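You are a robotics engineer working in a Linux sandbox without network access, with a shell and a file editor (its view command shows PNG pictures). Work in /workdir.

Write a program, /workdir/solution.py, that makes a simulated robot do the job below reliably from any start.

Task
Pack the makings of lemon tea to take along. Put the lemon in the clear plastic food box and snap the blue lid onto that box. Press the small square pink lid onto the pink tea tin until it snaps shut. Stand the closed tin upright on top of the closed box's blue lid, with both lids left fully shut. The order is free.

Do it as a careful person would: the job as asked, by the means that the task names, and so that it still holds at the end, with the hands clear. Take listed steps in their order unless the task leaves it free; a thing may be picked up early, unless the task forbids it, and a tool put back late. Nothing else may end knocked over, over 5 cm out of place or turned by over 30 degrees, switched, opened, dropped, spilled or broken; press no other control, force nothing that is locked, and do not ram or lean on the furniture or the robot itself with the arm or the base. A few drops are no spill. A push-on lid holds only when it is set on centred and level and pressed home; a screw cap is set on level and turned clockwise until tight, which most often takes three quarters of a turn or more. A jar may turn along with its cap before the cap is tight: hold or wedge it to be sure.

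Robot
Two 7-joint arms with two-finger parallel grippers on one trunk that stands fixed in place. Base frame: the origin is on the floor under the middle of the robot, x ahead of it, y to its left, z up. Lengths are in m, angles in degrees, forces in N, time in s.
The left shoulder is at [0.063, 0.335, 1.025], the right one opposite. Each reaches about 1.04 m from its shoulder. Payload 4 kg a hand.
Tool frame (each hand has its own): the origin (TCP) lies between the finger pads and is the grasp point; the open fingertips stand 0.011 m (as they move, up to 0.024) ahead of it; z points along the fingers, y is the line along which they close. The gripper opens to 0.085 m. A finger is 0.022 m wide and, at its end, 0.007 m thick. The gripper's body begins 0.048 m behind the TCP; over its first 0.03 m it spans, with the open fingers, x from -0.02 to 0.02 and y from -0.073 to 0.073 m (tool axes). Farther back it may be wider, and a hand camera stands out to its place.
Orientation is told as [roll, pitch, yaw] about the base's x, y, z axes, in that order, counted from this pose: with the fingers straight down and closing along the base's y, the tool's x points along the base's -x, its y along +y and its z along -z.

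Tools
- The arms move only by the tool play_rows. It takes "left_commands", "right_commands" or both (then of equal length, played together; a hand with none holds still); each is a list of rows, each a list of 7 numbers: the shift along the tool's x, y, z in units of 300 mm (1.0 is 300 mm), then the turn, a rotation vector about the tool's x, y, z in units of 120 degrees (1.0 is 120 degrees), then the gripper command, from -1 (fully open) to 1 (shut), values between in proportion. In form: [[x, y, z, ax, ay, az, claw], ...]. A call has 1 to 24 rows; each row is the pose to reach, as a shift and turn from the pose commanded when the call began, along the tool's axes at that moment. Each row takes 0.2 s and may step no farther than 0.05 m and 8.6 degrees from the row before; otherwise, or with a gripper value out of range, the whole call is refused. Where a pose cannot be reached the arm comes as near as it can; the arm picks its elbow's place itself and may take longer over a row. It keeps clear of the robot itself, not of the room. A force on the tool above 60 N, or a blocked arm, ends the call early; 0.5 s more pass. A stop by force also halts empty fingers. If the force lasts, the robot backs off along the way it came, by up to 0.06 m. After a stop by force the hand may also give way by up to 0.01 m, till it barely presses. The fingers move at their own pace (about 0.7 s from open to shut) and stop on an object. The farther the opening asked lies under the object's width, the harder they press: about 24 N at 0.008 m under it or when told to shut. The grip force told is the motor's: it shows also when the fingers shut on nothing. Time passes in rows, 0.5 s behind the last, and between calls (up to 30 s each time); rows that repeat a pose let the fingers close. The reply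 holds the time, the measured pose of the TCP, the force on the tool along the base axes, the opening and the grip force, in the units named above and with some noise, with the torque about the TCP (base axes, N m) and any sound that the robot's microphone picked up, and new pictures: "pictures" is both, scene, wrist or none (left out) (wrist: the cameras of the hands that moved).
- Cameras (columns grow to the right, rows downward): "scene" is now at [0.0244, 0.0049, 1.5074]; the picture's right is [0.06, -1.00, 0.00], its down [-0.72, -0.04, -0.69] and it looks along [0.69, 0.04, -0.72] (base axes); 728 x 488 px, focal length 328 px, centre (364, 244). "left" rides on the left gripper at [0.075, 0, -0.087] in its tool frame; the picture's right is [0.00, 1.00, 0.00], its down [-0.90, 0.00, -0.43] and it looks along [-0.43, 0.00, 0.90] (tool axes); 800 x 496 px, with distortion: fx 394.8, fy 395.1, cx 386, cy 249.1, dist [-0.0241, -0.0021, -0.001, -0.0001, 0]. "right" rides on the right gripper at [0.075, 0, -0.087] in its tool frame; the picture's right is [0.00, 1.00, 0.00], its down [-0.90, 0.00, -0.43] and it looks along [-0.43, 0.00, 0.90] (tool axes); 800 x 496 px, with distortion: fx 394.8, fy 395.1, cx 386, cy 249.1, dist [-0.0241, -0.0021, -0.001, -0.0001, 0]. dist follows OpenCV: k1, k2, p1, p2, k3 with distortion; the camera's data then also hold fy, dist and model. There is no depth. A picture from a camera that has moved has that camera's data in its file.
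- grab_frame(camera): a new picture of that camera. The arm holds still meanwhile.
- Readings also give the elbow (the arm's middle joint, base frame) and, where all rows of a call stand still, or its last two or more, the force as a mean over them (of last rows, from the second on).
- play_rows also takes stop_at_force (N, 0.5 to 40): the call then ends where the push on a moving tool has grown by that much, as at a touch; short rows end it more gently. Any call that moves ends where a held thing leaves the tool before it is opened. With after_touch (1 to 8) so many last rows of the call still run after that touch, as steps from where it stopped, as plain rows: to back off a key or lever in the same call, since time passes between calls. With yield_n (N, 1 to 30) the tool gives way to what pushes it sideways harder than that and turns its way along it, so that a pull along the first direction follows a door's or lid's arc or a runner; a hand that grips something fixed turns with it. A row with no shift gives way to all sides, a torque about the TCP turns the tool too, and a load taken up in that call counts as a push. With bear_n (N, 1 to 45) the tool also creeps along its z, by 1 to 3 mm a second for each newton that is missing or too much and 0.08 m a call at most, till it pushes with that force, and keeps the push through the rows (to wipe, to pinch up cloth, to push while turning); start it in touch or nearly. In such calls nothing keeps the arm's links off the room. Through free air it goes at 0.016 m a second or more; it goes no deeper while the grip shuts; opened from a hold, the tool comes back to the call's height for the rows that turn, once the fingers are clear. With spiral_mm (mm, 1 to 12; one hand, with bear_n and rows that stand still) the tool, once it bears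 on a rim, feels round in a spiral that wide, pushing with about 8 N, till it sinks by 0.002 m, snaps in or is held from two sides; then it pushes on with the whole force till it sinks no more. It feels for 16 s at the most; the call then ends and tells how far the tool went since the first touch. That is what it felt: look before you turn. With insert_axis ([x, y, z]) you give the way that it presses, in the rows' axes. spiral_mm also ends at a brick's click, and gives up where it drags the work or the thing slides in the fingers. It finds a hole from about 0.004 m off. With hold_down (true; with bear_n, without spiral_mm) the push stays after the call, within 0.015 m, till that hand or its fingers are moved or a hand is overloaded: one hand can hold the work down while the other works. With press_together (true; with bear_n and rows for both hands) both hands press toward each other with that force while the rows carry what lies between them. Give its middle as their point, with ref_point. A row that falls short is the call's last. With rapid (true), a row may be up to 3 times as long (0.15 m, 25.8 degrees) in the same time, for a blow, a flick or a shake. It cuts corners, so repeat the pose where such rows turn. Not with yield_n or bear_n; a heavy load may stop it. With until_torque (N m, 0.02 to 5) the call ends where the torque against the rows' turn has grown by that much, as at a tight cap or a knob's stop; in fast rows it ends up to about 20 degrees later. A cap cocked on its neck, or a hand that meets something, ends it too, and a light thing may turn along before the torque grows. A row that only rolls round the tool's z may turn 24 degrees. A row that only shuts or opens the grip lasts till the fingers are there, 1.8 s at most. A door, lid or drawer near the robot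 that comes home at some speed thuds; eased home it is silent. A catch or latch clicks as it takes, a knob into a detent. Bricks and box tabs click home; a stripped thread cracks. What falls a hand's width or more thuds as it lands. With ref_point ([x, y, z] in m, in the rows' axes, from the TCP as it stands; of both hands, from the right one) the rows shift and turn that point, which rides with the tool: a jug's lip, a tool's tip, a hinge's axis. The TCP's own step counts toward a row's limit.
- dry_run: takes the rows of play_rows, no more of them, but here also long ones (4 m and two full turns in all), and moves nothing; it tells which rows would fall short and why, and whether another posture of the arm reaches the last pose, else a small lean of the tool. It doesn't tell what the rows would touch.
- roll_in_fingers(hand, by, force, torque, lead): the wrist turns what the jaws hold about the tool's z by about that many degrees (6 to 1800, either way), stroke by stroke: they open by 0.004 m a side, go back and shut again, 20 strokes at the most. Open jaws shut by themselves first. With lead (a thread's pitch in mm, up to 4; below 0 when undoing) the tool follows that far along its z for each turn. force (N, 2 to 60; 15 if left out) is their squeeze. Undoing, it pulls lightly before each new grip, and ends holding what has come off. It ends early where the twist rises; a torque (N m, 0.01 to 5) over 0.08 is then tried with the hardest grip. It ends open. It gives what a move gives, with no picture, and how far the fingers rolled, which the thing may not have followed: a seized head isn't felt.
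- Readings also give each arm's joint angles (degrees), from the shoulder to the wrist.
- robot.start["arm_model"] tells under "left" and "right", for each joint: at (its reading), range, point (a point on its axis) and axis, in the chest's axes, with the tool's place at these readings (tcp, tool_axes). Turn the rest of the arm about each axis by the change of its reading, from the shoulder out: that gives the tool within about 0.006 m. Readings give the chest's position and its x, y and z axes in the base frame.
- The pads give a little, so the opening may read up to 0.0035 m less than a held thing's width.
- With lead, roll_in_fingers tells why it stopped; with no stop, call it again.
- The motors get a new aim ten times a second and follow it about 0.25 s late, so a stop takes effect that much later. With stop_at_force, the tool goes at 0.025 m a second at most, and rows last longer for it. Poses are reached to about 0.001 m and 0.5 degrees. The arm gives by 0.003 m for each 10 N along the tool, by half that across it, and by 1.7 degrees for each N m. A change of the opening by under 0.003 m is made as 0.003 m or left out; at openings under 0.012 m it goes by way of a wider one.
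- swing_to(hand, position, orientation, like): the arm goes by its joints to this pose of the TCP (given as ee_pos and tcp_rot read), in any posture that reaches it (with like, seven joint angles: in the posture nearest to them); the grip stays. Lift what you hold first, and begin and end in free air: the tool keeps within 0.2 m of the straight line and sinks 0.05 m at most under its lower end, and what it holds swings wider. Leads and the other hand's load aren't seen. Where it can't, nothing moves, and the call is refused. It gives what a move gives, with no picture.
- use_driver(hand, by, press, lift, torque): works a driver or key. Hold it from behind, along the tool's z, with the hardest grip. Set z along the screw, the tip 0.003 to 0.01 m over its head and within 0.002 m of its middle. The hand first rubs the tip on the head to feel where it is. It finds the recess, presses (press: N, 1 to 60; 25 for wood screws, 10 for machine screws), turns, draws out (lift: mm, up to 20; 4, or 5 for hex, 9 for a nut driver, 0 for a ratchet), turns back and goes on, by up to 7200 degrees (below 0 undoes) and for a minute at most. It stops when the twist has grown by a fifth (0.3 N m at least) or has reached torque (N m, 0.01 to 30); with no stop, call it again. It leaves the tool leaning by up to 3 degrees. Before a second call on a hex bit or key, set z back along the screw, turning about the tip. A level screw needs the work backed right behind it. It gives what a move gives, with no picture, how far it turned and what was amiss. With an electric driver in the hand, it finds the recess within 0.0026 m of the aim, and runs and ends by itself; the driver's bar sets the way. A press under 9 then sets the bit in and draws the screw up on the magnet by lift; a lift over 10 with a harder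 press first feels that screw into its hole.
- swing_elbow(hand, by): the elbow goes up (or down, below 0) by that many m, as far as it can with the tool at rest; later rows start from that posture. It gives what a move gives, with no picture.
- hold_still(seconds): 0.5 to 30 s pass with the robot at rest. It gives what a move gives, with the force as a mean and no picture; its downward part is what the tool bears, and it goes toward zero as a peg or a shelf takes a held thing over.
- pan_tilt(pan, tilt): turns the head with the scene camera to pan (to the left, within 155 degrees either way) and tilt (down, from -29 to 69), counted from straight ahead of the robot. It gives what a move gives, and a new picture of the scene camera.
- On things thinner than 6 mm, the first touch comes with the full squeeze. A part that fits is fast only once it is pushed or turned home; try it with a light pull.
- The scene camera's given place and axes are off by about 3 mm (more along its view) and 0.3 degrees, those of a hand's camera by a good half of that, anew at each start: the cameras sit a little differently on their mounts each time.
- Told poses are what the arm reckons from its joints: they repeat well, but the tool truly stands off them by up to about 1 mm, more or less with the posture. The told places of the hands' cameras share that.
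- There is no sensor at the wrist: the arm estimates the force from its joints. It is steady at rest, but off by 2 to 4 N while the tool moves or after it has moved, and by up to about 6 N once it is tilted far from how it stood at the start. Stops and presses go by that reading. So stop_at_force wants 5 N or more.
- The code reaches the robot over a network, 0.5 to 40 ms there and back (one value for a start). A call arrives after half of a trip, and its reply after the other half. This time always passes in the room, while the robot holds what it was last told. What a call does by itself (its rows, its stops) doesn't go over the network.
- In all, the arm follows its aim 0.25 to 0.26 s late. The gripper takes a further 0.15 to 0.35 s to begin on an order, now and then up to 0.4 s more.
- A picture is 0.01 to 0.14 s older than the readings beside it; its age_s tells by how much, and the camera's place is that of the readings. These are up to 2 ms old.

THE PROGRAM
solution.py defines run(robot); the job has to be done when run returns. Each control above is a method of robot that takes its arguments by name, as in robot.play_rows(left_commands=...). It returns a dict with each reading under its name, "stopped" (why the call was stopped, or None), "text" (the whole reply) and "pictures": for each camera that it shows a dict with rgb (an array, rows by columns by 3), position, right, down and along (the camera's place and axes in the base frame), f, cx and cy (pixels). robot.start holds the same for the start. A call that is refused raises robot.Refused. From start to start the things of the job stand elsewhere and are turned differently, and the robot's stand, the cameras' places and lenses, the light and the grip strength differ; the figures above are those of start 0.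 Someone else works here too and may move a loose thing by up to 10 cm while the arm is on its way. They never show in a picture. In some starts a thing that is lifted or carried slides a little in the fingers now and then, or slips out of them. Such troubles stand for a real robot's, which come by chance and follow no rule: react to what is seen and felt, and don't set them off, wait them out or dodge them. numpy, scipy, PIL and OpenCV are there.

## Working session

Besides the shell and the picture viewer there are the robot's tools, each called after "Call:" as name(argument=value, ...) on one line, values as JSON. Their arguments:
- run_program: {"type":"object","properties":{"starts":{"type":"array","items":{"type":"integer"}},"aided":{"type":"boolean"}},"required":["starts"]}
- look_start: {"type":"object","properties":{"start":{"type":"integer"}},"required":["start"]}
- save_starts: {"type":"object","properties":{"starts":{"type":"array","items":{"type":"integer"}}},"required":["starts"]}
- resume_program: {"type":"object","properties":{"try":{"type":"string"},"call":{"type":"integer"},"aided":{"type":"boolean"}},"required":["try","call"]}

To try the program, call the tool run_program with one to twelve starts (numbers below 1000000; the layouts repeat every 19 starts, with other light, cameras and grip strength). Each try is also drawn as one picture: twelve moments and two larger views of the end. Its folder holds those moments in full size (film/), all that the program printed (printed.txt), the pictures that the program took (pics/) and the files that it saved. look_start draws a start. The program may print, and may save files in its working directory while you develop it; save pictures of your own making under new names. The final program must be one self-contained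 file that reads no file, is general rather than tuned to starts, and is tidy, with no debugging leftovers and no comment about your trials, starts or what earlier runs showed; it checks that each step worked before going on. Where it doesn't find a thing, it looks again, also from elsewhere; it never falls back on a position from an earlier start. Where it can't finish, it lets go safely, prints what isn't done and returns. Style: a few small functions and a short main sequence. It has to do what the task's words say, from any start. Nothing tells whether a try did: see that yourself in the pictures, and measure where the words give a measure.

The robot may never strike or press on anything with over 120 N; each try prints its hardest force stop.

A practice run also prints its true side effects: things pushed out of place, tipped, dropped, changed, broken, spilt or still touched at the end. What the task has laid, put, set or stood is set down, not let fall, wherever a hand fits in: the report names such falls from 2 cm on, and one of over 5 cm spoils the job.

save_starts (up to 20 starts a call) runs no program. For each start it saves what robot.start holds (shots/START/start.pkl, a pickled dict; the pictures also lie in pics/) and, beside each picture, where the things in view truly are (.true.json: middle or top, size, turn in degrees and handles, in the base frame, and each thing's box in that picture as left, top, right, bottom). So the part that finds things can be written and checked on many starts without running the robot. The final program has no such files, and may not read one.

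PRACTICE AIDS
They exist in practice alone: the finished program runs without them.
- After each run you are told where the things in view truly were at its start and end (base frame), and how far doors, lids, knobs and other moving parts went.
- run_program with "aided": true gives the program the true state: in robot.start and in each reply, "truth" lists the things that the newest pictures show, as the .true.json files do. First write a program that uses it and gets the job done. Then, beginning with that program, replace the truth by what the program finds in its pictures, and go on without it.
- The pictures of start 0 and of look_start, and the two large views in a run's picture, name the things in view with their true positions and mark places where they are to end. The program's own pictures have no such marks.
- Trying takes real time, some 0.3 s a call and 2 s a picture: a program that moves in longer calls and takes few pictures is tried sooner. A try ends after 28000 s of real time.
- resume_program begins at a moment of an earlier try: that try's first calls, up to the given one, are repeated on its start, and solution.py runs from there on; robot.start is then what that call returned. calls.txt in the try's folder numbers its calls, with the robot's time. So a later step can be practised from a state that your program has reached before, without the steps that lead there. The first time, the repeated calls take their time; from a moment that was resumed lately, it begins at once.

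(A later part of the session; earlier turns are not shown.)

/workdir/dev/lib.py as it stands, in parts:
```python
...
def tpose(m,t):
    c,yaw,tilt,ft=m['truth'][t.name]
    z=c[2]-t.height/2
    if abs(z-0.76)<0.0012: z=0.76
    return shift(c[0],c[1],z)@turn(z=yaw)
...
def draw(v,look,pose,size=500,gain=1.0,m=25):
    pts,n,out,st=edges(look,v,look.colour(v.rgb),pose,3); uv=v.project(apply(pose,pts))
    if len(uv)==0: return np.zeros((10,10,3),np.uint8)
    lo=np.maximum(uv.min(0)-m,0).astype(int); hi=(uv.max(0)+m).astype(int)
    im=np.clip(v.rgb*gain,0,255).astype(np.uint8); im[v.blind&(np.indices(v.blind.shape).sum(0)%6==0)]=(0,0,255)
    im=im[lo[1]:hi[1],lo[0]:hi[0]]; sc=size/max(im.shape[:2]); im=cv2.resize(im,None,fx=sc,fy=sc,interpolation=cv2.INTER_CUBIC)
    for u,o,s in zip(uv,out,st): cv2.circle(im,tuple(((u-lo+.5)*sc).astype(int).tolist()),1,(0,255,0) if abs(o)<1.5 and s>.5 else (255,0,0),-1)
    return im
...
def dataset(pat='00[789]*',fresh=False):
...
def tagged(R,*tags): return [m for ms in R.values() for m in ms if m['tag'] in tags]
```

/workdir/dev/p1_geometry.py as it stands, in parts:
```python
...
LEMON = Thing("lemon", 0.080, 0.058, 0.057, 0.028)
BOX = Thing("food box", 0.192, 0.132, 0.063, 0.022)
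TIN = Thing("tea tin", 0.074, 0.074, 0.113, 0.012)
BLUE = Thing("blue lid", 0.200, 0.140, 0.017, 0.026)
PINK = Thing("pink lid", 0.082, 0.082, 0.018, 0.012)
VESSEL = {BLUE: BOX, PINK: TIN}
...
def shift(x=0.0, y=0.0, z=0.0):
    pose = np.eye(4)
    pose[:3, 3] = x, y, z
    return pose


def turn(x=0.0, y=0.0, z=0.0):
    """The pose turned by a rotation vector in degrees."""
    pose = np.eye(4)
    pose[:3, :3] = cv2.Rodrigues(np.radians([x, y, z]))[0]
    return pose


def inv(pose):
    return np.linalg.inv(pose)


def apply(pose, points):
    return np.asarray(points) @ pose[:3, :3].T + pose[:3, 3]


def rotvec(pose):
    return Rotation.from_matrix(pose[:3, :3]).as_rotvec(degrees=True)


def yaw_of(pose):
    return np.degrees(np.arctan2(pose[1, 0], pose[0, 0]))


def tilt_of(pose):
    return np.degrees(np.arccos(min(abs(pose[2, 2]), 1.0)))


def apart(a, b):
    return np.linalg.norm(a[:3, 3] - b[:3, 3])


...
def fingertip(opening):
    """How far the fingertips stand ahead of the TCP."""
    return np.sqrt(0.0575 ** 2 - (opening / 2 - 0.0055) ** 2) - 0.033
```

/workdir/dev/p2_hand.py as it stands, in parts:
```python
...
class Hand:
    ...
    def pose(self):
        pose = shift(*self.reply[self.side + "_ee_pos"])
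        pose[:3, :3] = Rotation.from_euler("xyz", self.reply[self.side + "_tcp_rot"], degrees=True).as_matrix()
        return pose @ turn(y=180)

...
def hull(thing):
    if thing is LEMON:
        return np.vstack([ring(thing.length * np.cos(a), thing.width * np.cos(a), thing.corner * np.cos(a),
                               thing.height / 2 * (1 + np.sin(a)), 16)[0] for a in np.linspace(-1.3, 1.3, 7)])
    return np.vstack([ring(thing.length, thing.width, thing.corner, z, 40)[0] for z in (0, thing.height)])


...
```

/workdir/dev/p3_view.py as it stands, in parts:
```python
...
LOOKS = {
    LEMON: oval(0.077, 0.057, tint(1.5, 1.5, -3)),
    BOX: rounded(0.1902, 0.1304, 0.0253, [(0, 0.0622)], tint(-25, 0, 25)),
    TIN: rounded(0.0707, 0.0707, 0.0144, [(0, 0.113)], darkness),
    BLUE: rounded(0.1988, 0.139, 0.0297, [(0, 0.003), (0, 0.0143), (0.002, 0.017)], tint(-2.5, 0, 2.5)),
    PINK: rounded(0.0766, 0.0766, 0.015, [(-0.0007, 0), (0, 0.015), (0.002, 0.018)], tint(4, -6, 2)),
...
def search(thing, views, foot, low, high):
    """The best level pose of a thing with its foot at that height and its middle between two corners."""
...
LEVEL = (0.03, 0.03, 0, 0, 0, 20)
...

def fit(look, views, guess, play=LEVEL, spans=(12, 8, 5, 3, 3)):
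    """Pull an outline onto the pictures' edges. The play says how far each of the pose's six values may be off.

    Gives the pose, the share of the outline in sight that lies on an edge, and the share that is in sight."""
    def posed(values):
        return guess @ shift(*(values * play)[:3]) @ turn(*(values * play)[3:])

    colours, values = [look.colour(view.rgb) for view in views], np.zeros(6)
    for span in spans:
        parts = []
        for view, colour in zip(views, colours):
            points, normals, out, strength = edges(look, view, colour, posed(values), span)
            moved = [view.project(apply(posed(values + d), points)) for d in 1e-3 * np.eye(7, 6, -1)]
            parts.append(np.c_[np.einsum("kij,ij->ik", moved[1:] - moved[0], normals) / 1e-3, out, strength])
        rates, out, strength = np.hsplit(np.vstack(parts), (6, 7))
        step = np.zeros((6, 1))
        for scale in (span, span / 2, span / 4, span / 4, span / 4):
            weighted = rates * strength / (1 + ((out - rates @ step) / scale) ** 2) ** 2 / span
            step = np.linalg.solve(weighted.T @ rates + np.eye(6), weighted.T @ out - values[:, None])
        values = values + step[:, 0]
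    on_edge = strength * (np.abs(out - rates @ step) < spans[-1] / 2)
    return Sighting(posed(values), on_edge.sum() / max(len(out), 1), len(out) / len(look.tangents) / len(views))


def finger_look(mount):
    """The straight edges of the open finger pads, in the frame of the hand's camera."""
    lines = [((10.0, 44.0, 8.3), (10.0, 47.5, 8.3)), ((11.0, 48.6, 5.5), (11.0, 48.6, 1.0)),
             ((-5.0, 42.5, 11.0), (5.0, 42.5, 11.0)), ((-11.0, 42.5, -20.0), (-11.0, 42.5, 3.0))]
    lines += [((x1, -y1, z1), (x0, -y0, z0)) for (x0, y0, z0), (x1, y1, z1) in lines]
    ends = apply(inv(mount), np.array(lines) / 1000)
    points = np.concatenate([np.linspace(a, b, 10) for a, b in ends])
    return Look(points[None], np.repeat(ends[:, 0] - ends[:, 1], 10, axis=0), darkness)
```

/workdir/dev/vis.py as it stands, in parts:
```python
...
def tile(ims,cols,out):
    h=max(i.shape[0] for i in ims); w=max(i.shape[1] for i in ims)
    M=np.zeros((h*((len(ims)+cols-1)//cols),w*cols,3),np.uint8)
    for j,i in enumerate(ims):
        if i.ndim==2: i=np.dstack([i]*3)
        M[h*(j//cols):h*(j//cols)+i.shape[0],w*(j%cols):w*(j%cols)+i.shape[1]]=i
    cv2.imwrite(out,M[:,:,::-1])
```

```bash
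cd /workdir && cat > t.py <<'EOF'
from dev.lib import *
R=dataset()
ims=[]
for t in (BLUE,PINK):
  for tag in ('over '+VESSEL[t].name,'tilted '+t.name):
    X=[]
    for m in tagged(R,tag):
        v=V(m,load_=False); g=m['tool']@m['load_pose']
        f=fit(LOOKS[t],[v],g@shift(0.002,0.001,-0.002)@turn(1,2,0),(0.01,0.01,0.01,5,5,5),(30,16,8,5,3,3))
        c,yaw,tilt,ft=m['truth'][t.name]
        d=apply(f.pose,(0,0,t.height/2))-c; d=turn(z=-yaw_of(m['tool']))[:3,:3]@d
        X.append(np.r_[d*1000,(yaw_of(f.pose)-yaw+45)%90-45,tilt_of(f.pose)-tilt,f.match,f.seen])
        if tag.startswith('til') and len(X) in (2,8,14): 
            ims.append(draw(v,LOOKS[t],f.pose,640,m=100))
        if np.abs(X[-1][:3]).max()>2.5: print(m['run'],X[-1],tilt)
    X=np.array(X); print(tag,len(X),'\n mean',X.mean(0),'\n std',X.std(0),'\n min',X.min(0),'\n max',X.max(0))
tile(ims,3,'pics/v1.png')
EOF
python t.py
```

```text
007_start0 [ 62.01 278.06 127.37  15.95   1.9    0.     0.33] 0
007_start0 [-0.98  0.21 -3.89  0.03  3.63  0.79  0.36] 0
007_start2 [  2.61 245.04 121.57   8.04   2.69   0.02   0.51] 0
007_start2 [-0.45  0.11  2.81 -0.46 -2.1   0.9   0.37] 3
008_start1 [-259.25   92.44  122.15   29.11    1.97    0.01    0.49] 0
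008_start10 [ 76.66 259.75 134.36   4.97   3.29   0.07   0.46] 0
008_start11 [-144.04  252.39  117.76  -20.06    2.7     0.02    0.33] 0
008_start2 [  3.29 243.4  121.12   8.57   2.8    0.02   0.51] 0
008_start2 [-0.06  0.53 -4.14  0.15 -3.51  0.96  0.31] 4
008_start3 [-61.95 269.58 118.91 -12.19   3.73   0.01   0.33] 0
008_start5 [-73.7  217.25 123.86   0.39   2.14   0.04   0.46] 0
008_start6 [ 36.78 282.74 126.58  -2.4    3.9    0.04   0.31] 0
008_start7 [-78.11 219.43 122.94 -10.65   2.06   0.01   0.44] 0
008_start8 [ 13.73 249.   120.16  -5.04   1.54   0.03   0.49] 0
009_start12 [-14.82 240.17 121.4   -6.87   1.85   0.04   0.43] 0
009_start12 [ 0.03  0.24 -3.26 -0.05 -1.27  0.98  0.28] 2
009_start13 [-233.65   27.77  120.84   18.08    2.58    0.01    0.36] 0
009_start14 [-249.43  130.12  127.49   25.63    2.07    0.02    0.31] 0
009_start15 [-98.18 259.   122.98 -22.26   2.33   0.01   0.33] 0
009_start16 [-180.63  151.41  124.44   37.6     3.68    0.03    0.51] 0
009_start17 [-271.29   89.21  123.44   32.25    2.09    0.01    0.31] 0
009_start18 [-325.33   51.08  123.     20.21    2.28    0.      0.31] 0
009_start4 [-227.3    22.99  119.27   17.16    1.38    0.01    0.46] 0
009_start5 [-73.82 217.3  124.82   0.2    2.15   0.05   0.45] 0
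009_start7 [-76.56 218.75 123.28 -10.17   3.04   0.05   0.34] 0
009_start8 [ 13.82 250.95 122.3   -4.53   1.4    0.03   0.47] 0
009_start9 [-286.13   50.13  123.89   10.89    2.19    0.      0.49] 0
over food box 44 
 mean [-55.77  98.21  64.15   3.09   1.44   0.46   0.4 ] 
 std [102.42 112.71  61.88  12.12   1.51   0.46   0.09] 
 min [-325.33   -0.6    -4.14  -22.26   -3.51    0.      0.26] 
 max [ 76.66 282.74 134.36  37.6    3.9    1.     0.57]
009_start12 [-0.17  0.75 -2.89 -0.23  1.44  0.98  0.29] 4
tilted blue lid 11 
 mean [-0.54  0.38 -0.32 -0.04  0.55  0.96  0.36] 
 std [0.4  0.26 1.11 0.28 0.77 0.04 0.09] 
 min [-1.22 -0.07 -2.89 -0.54 -0.49  0.88  0.26] 
 max [0.22 0.75 1.24 0.29 1.54 1.   0.57]
over tea tin 19 
 mean [-0.67 -0.17 -0.31 -0.17  1.31  0.88  0.78] 
 std [0.42 0.44 0.51 0.25 2.88 0.09 0.02] 
 min [-1.24 -0.98 -1.32 -0.52 -1.97  0.61  0.74] 
 max [ 0.21  0.9   0.35  0.33 13.04  0.97  0.81]
tilted pink lid 10 
 mean [-0.88 -0.17 -0.4  -0.18 -0.28  0.83  0.78] 
 std [0.43 0.56 0.48 0.52 0.72 0.09 0.02] 
 min [-1.55 -0.81 -1.33 -0.92 -1.4   0.67  0.74] 
 max [-0.25  0.76  0.14  0.93  1.37  0.98  0.81]
```

View /workdir/pics/v1.png

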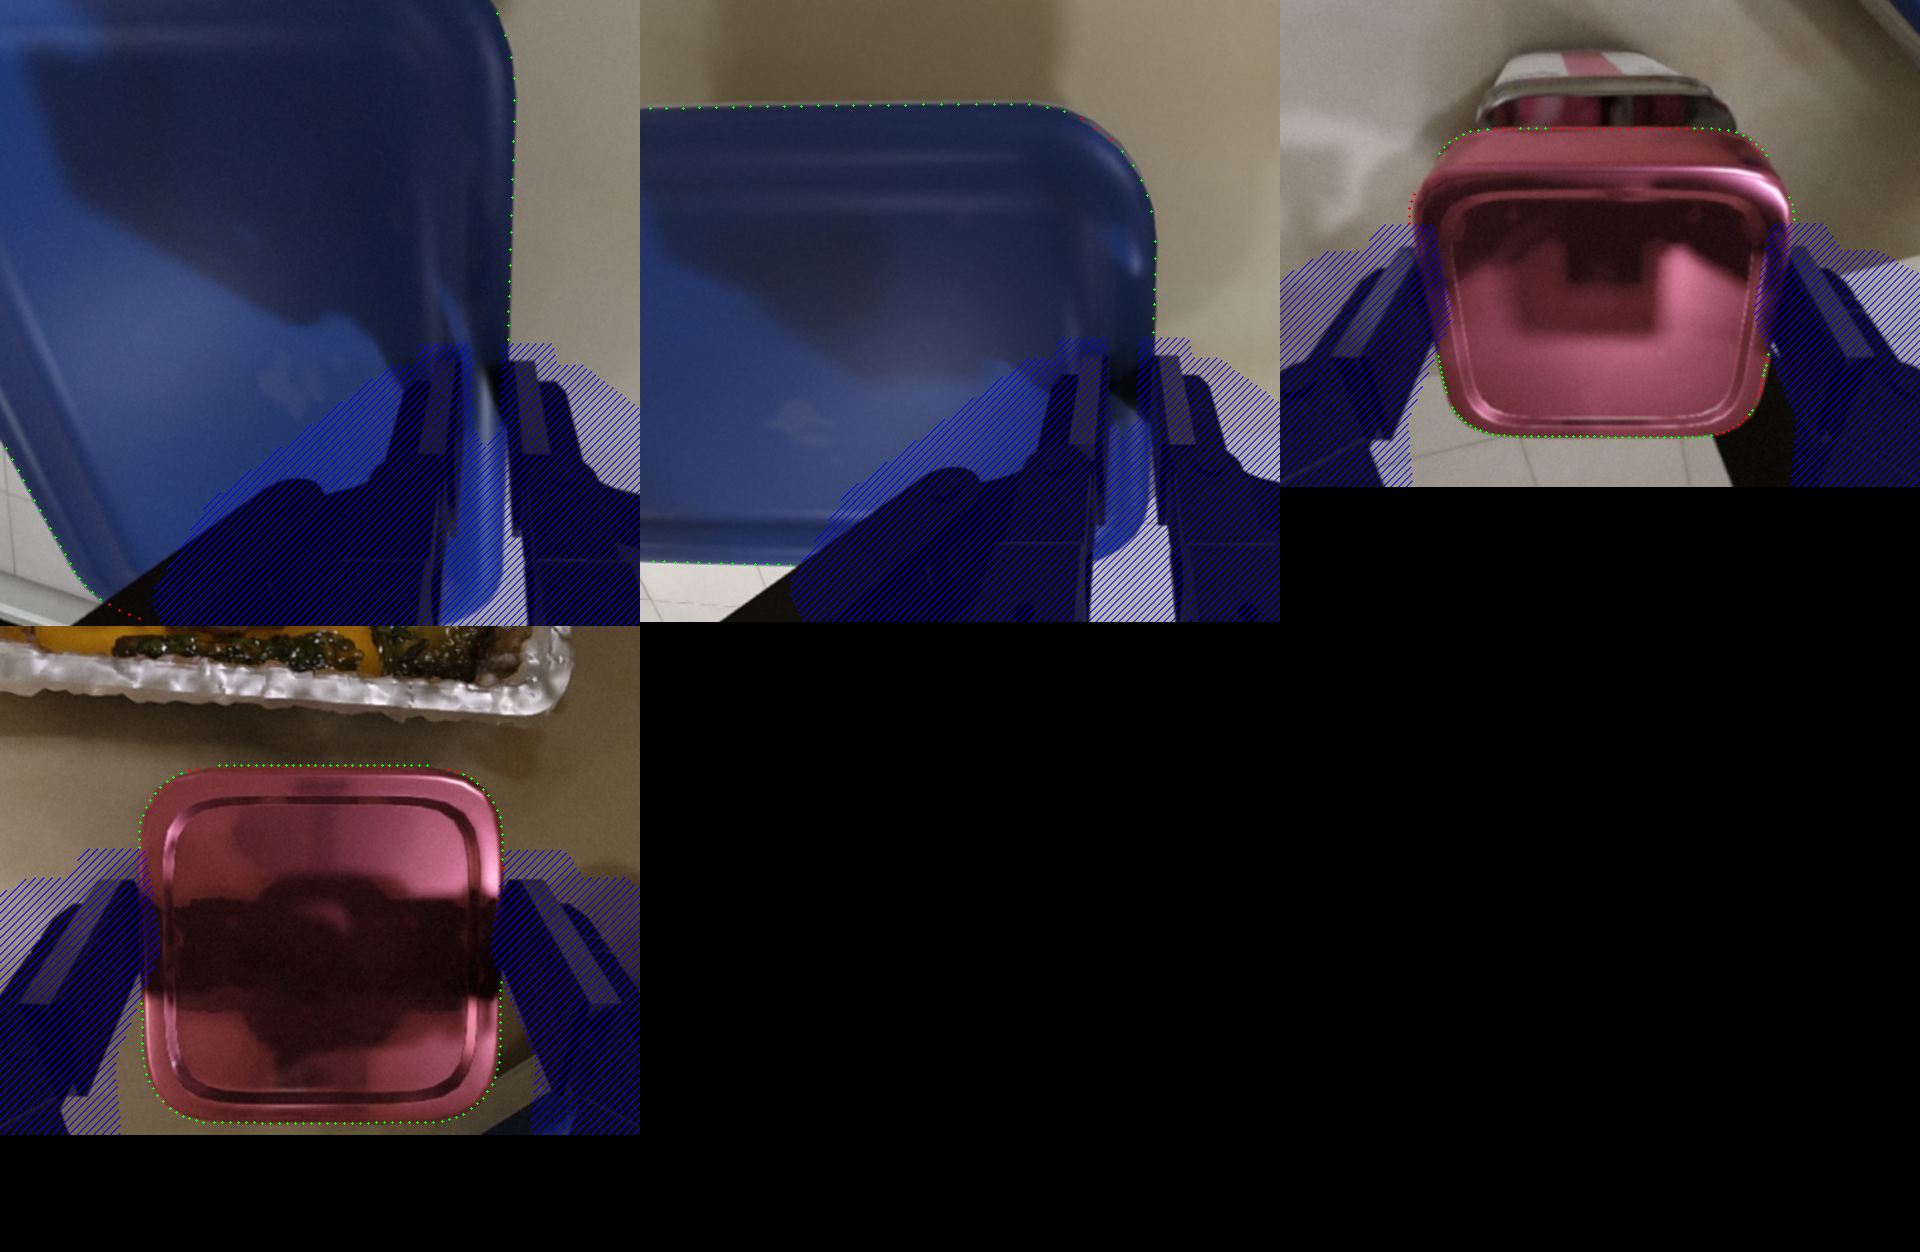

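```bash
cd /workdir && python - <<'EOF'
s=open('dev/p3_view.py').read()
s=s.replace("""[((10.0, 44.0, 8.3), (10.0, 47.5, 8.3)), ((11.0, 48.6, 5.5), (11.0, 48.6, 1.0)),
             ((-5.0, 42.5, 11.0), (5.0, 42.5, 11.0)), ((-11.0, 42.5, -20.0), (-11.0, 42.5, 3.0))]""","""[((10.5, 44.0, 8.3), (10.5, 47.5, 8.3)), ((11.5, 48.6, 5.5), (11.5, 48.6, 1.0)),
             ((-4.5, 42.5, 11.0), (5.5, 42.5, 11.0)), ((-10.5, 42.5, -20.0), (-10.5, 42.5, 3.0))]""")
s=s.replace("def fit(look, views, guess, play=LEVEL, spans=(12, 8, 5, 3, 3)):","def fit(look, views, guess, play=LEVEL, spans=(12, 8, 5, 3, 3), pivot=np.eye(4)):")
s=s.replace("return guess @ shift(*(values * play)[:3]) @ turn(*(values * play)[3:])","return guess @ pivot @ shift(*(values * play)[:3]) @ turn(*(values * play)[3:]) @ inv(pivot)")
open('dev/p3_view.py','w').write(s)
EOF
cat > t.py <<'EOF'
from dev.lib import *
R=dataset(fresh=True)
for t in (BLUE,PINK):
    X=[]
    for r,ms in R.items():
      for m in ms:
        if m['tag']=='carry '+VESSEL[t].name: lp=m['load_pose']
        if m['load']!=t.name or m['tag'] not in ('over '+VESSEL[t].name,'tilted '+t.name): continue
        v=V(m,load_=False); g=m['tool']@lp
        piv=inv(lp)@shift(z=fingertip(m['opening'])-0.003); piv=shift(*piv[:3,3])@turn(z=yaw_of(piv))
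        f=fit(LOOKS[t],[v],g,(0.005,0.0005,0.001,3,3,1) if t is BLUE else (0.005,0.001,0.005,1,5,1),(30,16,8,5,3,3),piv)
        c,yaw,tilt,ft=m['truth'][t.name]
        d=apply(f.pose,(0,0,t.height/2))-c; d=turn(z=-yaw_of(m['tool']))[:3,:3]@d
        H=apply(f.pose,hull(t))[:,2]
        X.append(np.r_[d*1000,(yaw_of(f.pose)-yaw+45)%90-45,tilt_of(f.pose)-tilt,(H.min()-ft[0])*1000,(H.max()-ft[1])*1000,f.match,f.seen])
        sl=inv(g@piv)@f.pose@piv
        if np.abs(X[-1][:5]).max()>1.5 or f.match<0.75 or np.abs(sl[:3,3]).max()>0.002: print(m['run'],m['tag'][:4],X[-1],tilt,'slide',sl[:3,3]*1000,rotvec(sl))
    X=np.array(X); print(t.name,len(X),'\n mean',X.mean(0),'\n std',X.std(0),'\n min',X.min(0),'\n max',X.max(0))
EOF
python t.py
```

```text
007_start2 over [ 0.02  0.19  0.94 -0.46 -1.79  2.44 -1.56  0.9   0.37] 3 slide [ 0.53 -0.23  0.09] [-0.26  1.02 -0.24]
blue lid 32 
 mean [ 0.03  0.2  -0.19  0.05  0.18 -0.12 -0.23  0.94  0.38] 
 std [0.39 0.34 0.5  0.28 0.49 0.76 0.91 0.06 0.09] 
 min [-0.96 -0.8  -1.18 -0.46 -1.79 -1.36 -2.38  0.76  0.25] 
 max [0.69 0.84 0.94 0.58 0.85 2.44 1.4  1.   0.57]
007_start0 over [ 0.26 -0.3  -1.15  0.1   2.92 -3.28  0.98  0.84  0.78] 0 slide [ 0.32 -0.23 -1.91] [ 0.01  2.71 -0.21]
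008_start1 over [-0.52 -0.29 -0.12 -0.26  1.86 -1.47  1.23  0.94  0.79] 0 slide [ 0.02  0.53 -0.57] [ 0.15  1.46 -0.05]
008_start7 over [ 0.12 -0.17 -0.46 -0.22  1.71 -0.86  0.94  0.91  0.57] 0 slide [ 0.57 -0.21 -0.12] [ 0.02  1.76 -0.27]
009_start14 tilt [-0.96  0.31 -0.29  0.54  0.62  0.12 -0.7   0.73  0.75] 10 slide [-0.8   0.06 -0.68] [-0.17 -1.05 -0.29]
009_start7 over [ 0.15 -0.25  0.54  0.02 -2.03  0.77 -0.7   0.97  0.81] 3 slide [-0.15  0.34 -3.88] [ 0.17 -1.05 -0.18]
009_start7 tilt [ 0.07  0.75  0.21 -0.23 -1.4   1.65 -1.23  0.96  0.81] 12 slide [-0.08  0.4  -3.75] [-0.03 -1.36 -0.14]
009_start8 over [-0.74  0.38  0.44 -0.37  0.31  0.36  0.51  0.95  0.79] 1 slide [ 0.05  0.51 -7.41] [-0.45 -1.66 -0.28]
009_start8 tilt [ 0.09  0.32  0.09  0.26 -0.38  0.51 -1.34  0.84  0.79] 11 slide [ 0.11  0.26 -7.26] [-0.03 -1.57 -0.34]
009_start9 tilt [-0.54 -0.73 -1.31 -0.48 -0.55  0.14 -2.76  0.72  0.76] 10 slide [-0.83  0.44 -1.05] [ 0.72  0.11 -0.07]
pink lid 29 
 mean [-0.28 -0.14 -0.24 -0.11  0.36 -0.2  -0.41  0.87  0.77] 
 std [0.43 0.45 0.52 0.3  0.97 1.09 1.04 0.08 0.04] 
 min [-1.08 -0.95 -1.32 -0.8  -2.03 -3.28 -2.76  0.72  0.57] 
 max [0.71 0.92 0.54 0.54 2.92 1.65 1.23 0.98 0.82]
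```

```bash
cd /workdir && for d in runs/00[6789]*; do if grep -q SETBACK $d/log.txt 2>/dev/null; then echo "== $d"; grep -B7 -A0 SETBACK $d/log.txt | grep -v grab_frame | cut -c1-125 | sed 's/F \[.*\] op/op/' | cut -c1-100; fi; done | head -120
```

```text
== runs/007_start2
  35 t69.0 r n8 [0.7052, -0.3503, 0.7967] [-0.1, 0.0, 90.3] op 0.0353 [1, 59, 8, 56, -8, 64, -83]
  36 t70.1 r n1 [0.7054, -0.3498, 0.7974] [-0.1, 0.0, 89.8] op 0.0119 [1, 59, 8, 56, -8, 64, -83]
      TRUE blue lid [0.769, -0.35, 0.768] -90.0 0 [0.76, 0.777]
  38 t73.0 r n13 [0.6688, -0.1378, 0.9281] [0.0, 0.4, 143.1] op 0.0 [17, 51, 0, 48, 0, 80, -54] stop
      TRUE blue lid [0.729, -0.102, 0.829] -45.0 8 [0.808, 0.85]
SETBACK the blue lid slipped out of the fingers
--
  83 t129.8 l n8 [0.7505, 0.2489, 0.8137] [0.0, 30.3, 179.7] op 0.0847 [11, 48, 4, 85, 3, 15, -12]
  85 t131.9 l n8 [0.7502, 0.2493, 0.7785] [0.0, 30.1, 179.7] op 0.0847 [11, 52, 4, 86, 3, 11, -12]
  86 t133.5 l n1 [0.7501, 0.2494, 0.7785] [0.0, 30.1, 179.8] op 0.0815 [11, 52, 4, 86, 3, 11, -12]
  88 t135.2 l n11 [0.7501, 0.2463, 0.9074] [0.0, 30.0, 179.2] op 0.0 [10, 40, 3, 81, 3, 28, -10] sto
      TRUE pink lid [0.749, 0.25, 0.769] -90.0 0 [0.76, 0.778]
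SETBACK the pink lid slipped out of the fingers
== runs/008_start10
  35 t65.8 r n7 [0.7693, -0.3933, 0.7995] [-0.2, 24.8, -179.9] op 0.0348 [-6, 53, 0, 75, -6, 26, 11]
  36 t66.9 r n1 [0.7693, -0.3933, 0.7996] [-0.2, 24.8, -180.0] op 0.012 [-6, 53, 0, 75, -6, 27, 11]
  38 t69.1 r n15 [0.7568, -0.2665, 0.9303] [0.1, 24.9, -178.6] op 0.0 [8, 42, 5, 71, -2, 41, -2] sto
      TRUE food box [0.821, -0.04, 0.791] -87.0 0 [0.76, 0.823]
      TRUE blue lid [0.752, -0.185, 0.803] -86.0 20 [0.753, 0.853]
SETBACK the blue lid slipped out of the fingers
--
  46 t76.2 r n4 [0.6993, -0.1964, 0.9823] [-0.1, 12.1, -168.0] op 0.0848 [12, 41, 1, 58, -1, 67, 1]
  48 t79.1 r n7 [0.7576, -0.279, 0.8701] [0.2, 24.9, -176.2] op 0.0351 [5, 45, 3, 76, -3, 33, 1]
  50 t81.3 r n8 [0.7583, -0.279, 0.8352] [0.2, 24.9, -176.2] op 0.0351 [5, 48, 2, 77, -3, 28, 2]
  51 t82.4 r n1 [0.7582, -0.279, 0.8352] [0.2, 24.9, -176.2] op 0.0 [5, 48, 2, 77, -3, 28, 2]
SETBACK missed
--
  60 t89.7 r n4 [0.6982, -0.197, 0.982] [0.0, 12.0, -167.7] op 0.0853 [12, 41, 1, 58, -1, 67, 1]
  62 t92.6 r n7 [0.758, -0.2788, 0.8703] [0.3, 25.0, -175.6] op 0.0351 [5, 45, 2, 76, -2, 33, 2]
  64 t94.7 r n8 [0.7581, -0.2792, 0.8343] [-0.3, 24.9, -176.4] op 0.0351 [5, 48, 2, 77, -3, 28, 2]
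  65 t96.0 r n1 [0.7581, -0.2791, 0.8343] [-0.3, 24.9, -176.4] op 0.0 [5, 48, 2, 77, -3, 28, 2]
SETBACK missed
--
  74 t103.3 r n4 [0.6984, -0.1965, 0.9818] [-0.1, 12.0, -167.8] op 0.0853 [12, 41, 0, 58, 0, 67, 1]
  76 t106.4 r n7 [0.7581, -0.279, 0.8699] [0.0, 25.0, -176.1] op 0.0351 [5, 46, 2, 76, -2, 33, 1]
  78 t108.6 r n8 [0.7588, -0.2792, 0.8344] [0.0, 25.0, -176.1] op 0.0351 [5, 48, 1, 77, -2, 28, 1]
  79 t109.9 r n1 [0.7588, -0.2792, 0.8344] [0.0, 25.0, -176.1] op 0.0 [5, 48, 1, 77, -2, 28, 1]
SETBACK missed
== runs/009_start17
  35 t65.9 r n8 [0.6547, -0.2999, 0.7972] [0.1, 0.0, 90.3] op 0.0352 [13, 53, 22, 71, -20, 58, -78]
  36 t67.2 r n1 [0.6548, -0.2999, 0.7972] [0.0, 0.1, 90.3] op 0.012 [13, 53, 22, 71, -20, 58, -78]
      TRUE blue lid [0.719, -0.3, 0.768] -90.0 0 [0.76, 0.777]
  38 t68.8 r n16 [0.638, -0.229, 0.8931] [0.0, 0.3, 108.0] op 0.0 [19, 45, 20, 68, -14, 68, -72] sto
      TRUE blue lid [0.7, -0.287, 0.768] -85.0 0 [0.76, 0.777]
SETBACK the blue lid slipped out of the fingers
--
  51 t84.9 r n1 [0.6355, -0.2926, 0.7969] [0.0, 0.3, 95.0] op 0.012 [14, 51, 21, 76, -19, 55, -74]
      TRUE blue lid [0.699, -0.287, 0.768] -85.0 0 [0.76, 0.777]
  53 t88.7 r n16 [0.5696, 0.0634, 0.9174] [0.1, 0.1, -178.0] op 0.0 [38, 52, 2, 47, -2, 80, -34] sto
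      TRUE tea tin [0.648, 0.242, 0.816] 67.0 0 [0.76, 0.873]
      TRUE blue lid [0.5, 0.141, 0.506] -171.0 137 [0.418, 0.595]
      TRUE pink lid [0.713, 0.323, 0.769] -104.0 0 [0.76, 0.778]
SETBACK the blue lid slipped out of the fingers
--
      TRUE blue lid [0.768, 0.1, 0.008] -30.0 0 [0.0, 0.017]
  56 t91.9 r n1 [0.5696, 0.0633, 0.9171] [0.1, 0.1, -178.1] op 0.0852 [38, 52, 2, 47, -2, 80, -34]
  57 t92.6 r n1 [0.5691, 0.0629, 0.9493] [0.1, 0.1, -178.1] op 0.0852 [38, 51, 2, 43, -2, 85, -34]
  59 t94.7 r n8 [0.7403, 0.082, 0.9198] [0.2, 23.9, -148.2] op 0.0852 [30, 58, -2, 39, 2, 58, 0]
SETBACK no grip
  61 hold_still {'seconds': 1}
  63 t97.0 r n1 [0.7403, 0.0819, 0.9198] [0.2, 24.0, -148.3] op 0.0852 [30, 58, -2, 39, 2, 58, 0]
  64 t97.7 r n1 [0.7398, 0.0816, 0.9479] [0.1, 23.8, -148.3] op 0.0852 [30, 57, -2, 35, 2, 62, 0]
  66 t99.0 r n4 [0.7401, 0.0819, 0.9203] [0.2, 24.0, -148.3] op 0.0852 [30, 58, -2, 39, 2, 58, 0]
SETBACK no grip
== runs/009_start5
  63 t101.4 l n6 [0.7017, 0.3, 0.8135] [0.1, 24.9, -179.9] op 0.0853 [-3, 45, -10, 91, 25, 19, -24]
  65 t103.5 l n8 [0.7006, 0.3002, 0.777] [0.0, 24.8, -179.9] op 0.0853 [-1, 49, -7, 92, 25, 15, -26]
  66 t105.1 l n1 [0.7005, 0.3001, 0.7773] [0.0, 24.8, -179.9] op 0.0816 [-1, 48, -7, 92, 25, 15, -26
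  68 t108.6 l n13 [0.6564, 0.1456, 0.9377] [0.1, 25.0, 123.2] op 0.0445 [-17, 45, -48, 79, 21, 47, 2
      TRUE pink lid [0.658, 0.138, 0.769] -148.0 0 [0.76, 0.778]
SETBACK the pink lid slipped out of the fingers
```

```bash
cd /workdir && cat > t2.py <<'EOF'
from dev.lib import *
R=dataset()
for r,ms in R.items():
    out=[]
    for m in ms:
        if m['tag'].startswith('gripped'):
            n=m['tag'][8:]; c0=apply(inv(m['tool']),m['truth'][n][0]); out.append('| '+n[:4]+('T' if m['truth'][n][0][2]>.85 else ''))
        elif m['load'] and not m['tag'].startswith('seated'):
            d=m['tool'][:3,:3]@(apply(inv(m['tool']),m['truth'][n][0])-c0)*1000; out.append(f'{d[2]:.0f}'+(f'({np.hypot(*d[:2]):.0f})' if np.hypot(*d[:2])>2 else ''))
        elif m['tag']=='setback' and out[-1]!='X': out.append('X')
    print(r,*out)
EOF
python t2.py
```

```text
007_start0 | lemo -2 -1 | blue 0 0 | pink -1 -0 | pinkT -0 0
007_start2 | lemo 0 1 | blue X | blue -1 0 | pink X | pink -1 -1
008_start1 | lemo 0 1 | blue 0 1 | pink -0 -0 | pinkT 0 -0
008_start10 | lemo 0 -0 | blue X | blue X | blue X | blue X
008_start11 | lemo 0 0 | blue 0 1 | pink 0 -0 | pinkT -0 0
008_start2 | lemo 0 1 | blue -4 -4 | pink -0 0
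008_start3 | lemo 1 -0 | blue 1 0 | pink 0 -0 | pinkT -0 1
008_start5 | lemo 0 -1 | blue 1 0 | pink 0 -0
008_start6 | lemo -1 -1 | blue 1 0 | pink 0 0 | pinkT -0 0
008_start7 | lemo 0 0 | blue 1 -0 | pink 1 1
008_start8 | lemo 1 0 | blue -6 -7
009_start12 | lemo 0 0 | blue 0 -2 -2
009_start13 | lemo 0 1 | blue 1 1 1 | pink -1 -0 -0 | pinkT 0 0
009_start14 | lemo 1 0 | blue 0 0 0 | pink 0 -1 -0 | pinkT 0 0
009_start15 | lemo 0 1 | blue 0 0 1 | pink -1 -1 -0 | pinkT 1 0
009_start16 | lemo -0 -0 | blue 1 0 1 | pink 0 0 0 | pinkT 0 1
009_start17 | lemo -2 -3(2) | blue X | blue X
009_start18 | lemo 1 0 | blue 1 -0 1 | pink 0 -1 0 | pinkT -0 -0
009_start4 | lemo 1 1 | blue 0 2 2 | pink -0 -0 0 | pinkT 0 1
009_start5 | lemo -1 -1 | blue 0 0 1 | pink X | pink 0 -0 -1 | pinkT -0 -0
009_start7 | lemo -1 -1 | blue 0 1 0 | pink -3 -4 -4 | pinkT -0 0
009_start8 | lemo 0 0 | blue 1 1 0 | pink -0 -8 -7 | pinkT -0 0
009_start9 | lemo -1 -1 | blue 0 1 0 | pink 0 1 0 | pinkT 0 1
```

```bash
cd /workdir && cat > t.py <<'EOF'
from dev.lib import *
R=dataset(); ims=[]
for ld,t in ((LEMON,BOX),(BLUE,BOX),(PINK,TIN),(PINK,BLUE)):
  for tag in ('carry ','over '):
    X=[]
    for m in tagged(R,tag+t.name):
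        if m['load']!=ld.name: continue
        v=V(m); q=tpose(m,t)
        sc,p=search(t,[v],q[2,3],q[:2,3]-0.12,q[:2,3]+0.12)
        f=fit(LOOKS[t],[v],q@shift(0.001,-0.001))
        X.append(np.r_[sc,apart(p,q)*1000,err(t,f.pose,q,m['tool'])[[0,1,3]],f.match,f.seen])
        if tag=='carry ' and len(X) in (3,13,15): ims.append(cv2.resize(draw(v,LOOKS[t],f.pose,800,m=800),(600,372)))
    X=np.array(X); print(ld.name,tag+t.name,len(X),'lost',(X[:,1]>8).sum(),'\n mean',X.mean(0),'\n std',X.std(0),'\n min',X.min(0),'\n max',X.max(0))
tile(ims,3,'pics/v1.png')
EOF
python t.py
```

```text
lemon carry food box 23 lost 0 
 mean [ 0.41  1.83  0.12 -0.   -0.05  0.88  0.7 ] 
 std [0.05 1.08 0.51 0.82 0.32 0.1  0.1 ] 
 min [ 0.3   0.   -0.55 -1.16 -0.61  0.58  0.56] 
 max [0.52 4.   1.25 1.66 0.48 1.   0.95]
lemon over food box 23 lost 0 
 mean [ 0.36  2.63  0.49 -0.29 -0.05  0.93  0.57] 
 std [0.04 1.21 0.6  0.68 0.35 0.06 0.04] 
 min [ 0.29  0.   -0.86 -1.5  -0.6   0.78  0.49] 
 max [0.42 4.47 1.96 0.88 0.59 1.   0.63]
blue lid carry food box 21 lost 4 
 mean [ 0.27 25.88  0.48  0.11  0.1   0.84  0.42] 
 std [ 0.11 50.29  0.43  0.73  0.32  0.23  0.22] 
 min [ 0.13  0.   -0.52 -1.63 -0.56  0.    0.  ] 
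 max [  0.45 165.52   1.14   1.57   0.74   1.     0.73]
blue lid over food box 21 lost 21 
 mean [ 0.13 85.25  0.14 -0.14  0.    0.    0.  ] 
 std [ 0.02 53.    0.99  0.99  0.    0.    0.  ] 
 min [ 0.09 10.77 -1.   -1.01  0.    0.    0.  ] 
 max [  0.17 161.44   1.     1.     0.     0.     0.  ]
pink lid carry tea tin 19 lost 0 
 mean [ 0.6   1.2  -0.14 -0.16 -0.02  0.89  0.91] 
 std [0.08 1.04 0.42 0.82 0.37 0.1  0.12] 
 min [ 0.43  0.   -1.06 -1.68 -0.84  0.67  0.59] 
 max [0.71 2.83 0.72 1.5  0.57 1.   1.  ]
pink lid over tea tin 19 lost 19 
 mean [  0.23 103.35  -0.2   -0.26  -0.     0.03   0.01] 
 std [ 0.05 28.18  0.95  0.97  0.01  0.14  0.04] 
 min [ 0.14 10.2  -1.   -1.01 -0.06  0.    0.  ] 
 max [  0.37 127.01   1.     1.01   0.     0.62   0.16]
pink lid carry blue lid 15 lost 0 
 mean [ 0.39  0.6  -0.09  0.1  -0.    1.    0.55] 
 std [0.05 1.2  0.74 0.78 0.18 0.   0.07] 
 min [ 0.32  0.   -1.03 -1.26 -0.41  0.99  0.46] 
 max [0.54 3.   1.77 2.32 0.25 1.   0.79]
pink lid over blue lid 15 lost 0 
 mean [ 0.3   1.77  0.12  0.03 -0.01  0.99  0.42] 
 std [0.05 1.7  0.65 0.69 0.18 0.02 0.07] 
 min [ 0.25  0.   -0.84 -1.   -0.4   0.94  0.34] 
 max [0.38 4.24 1.7  1.34 0.24 1.   0.54]
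```

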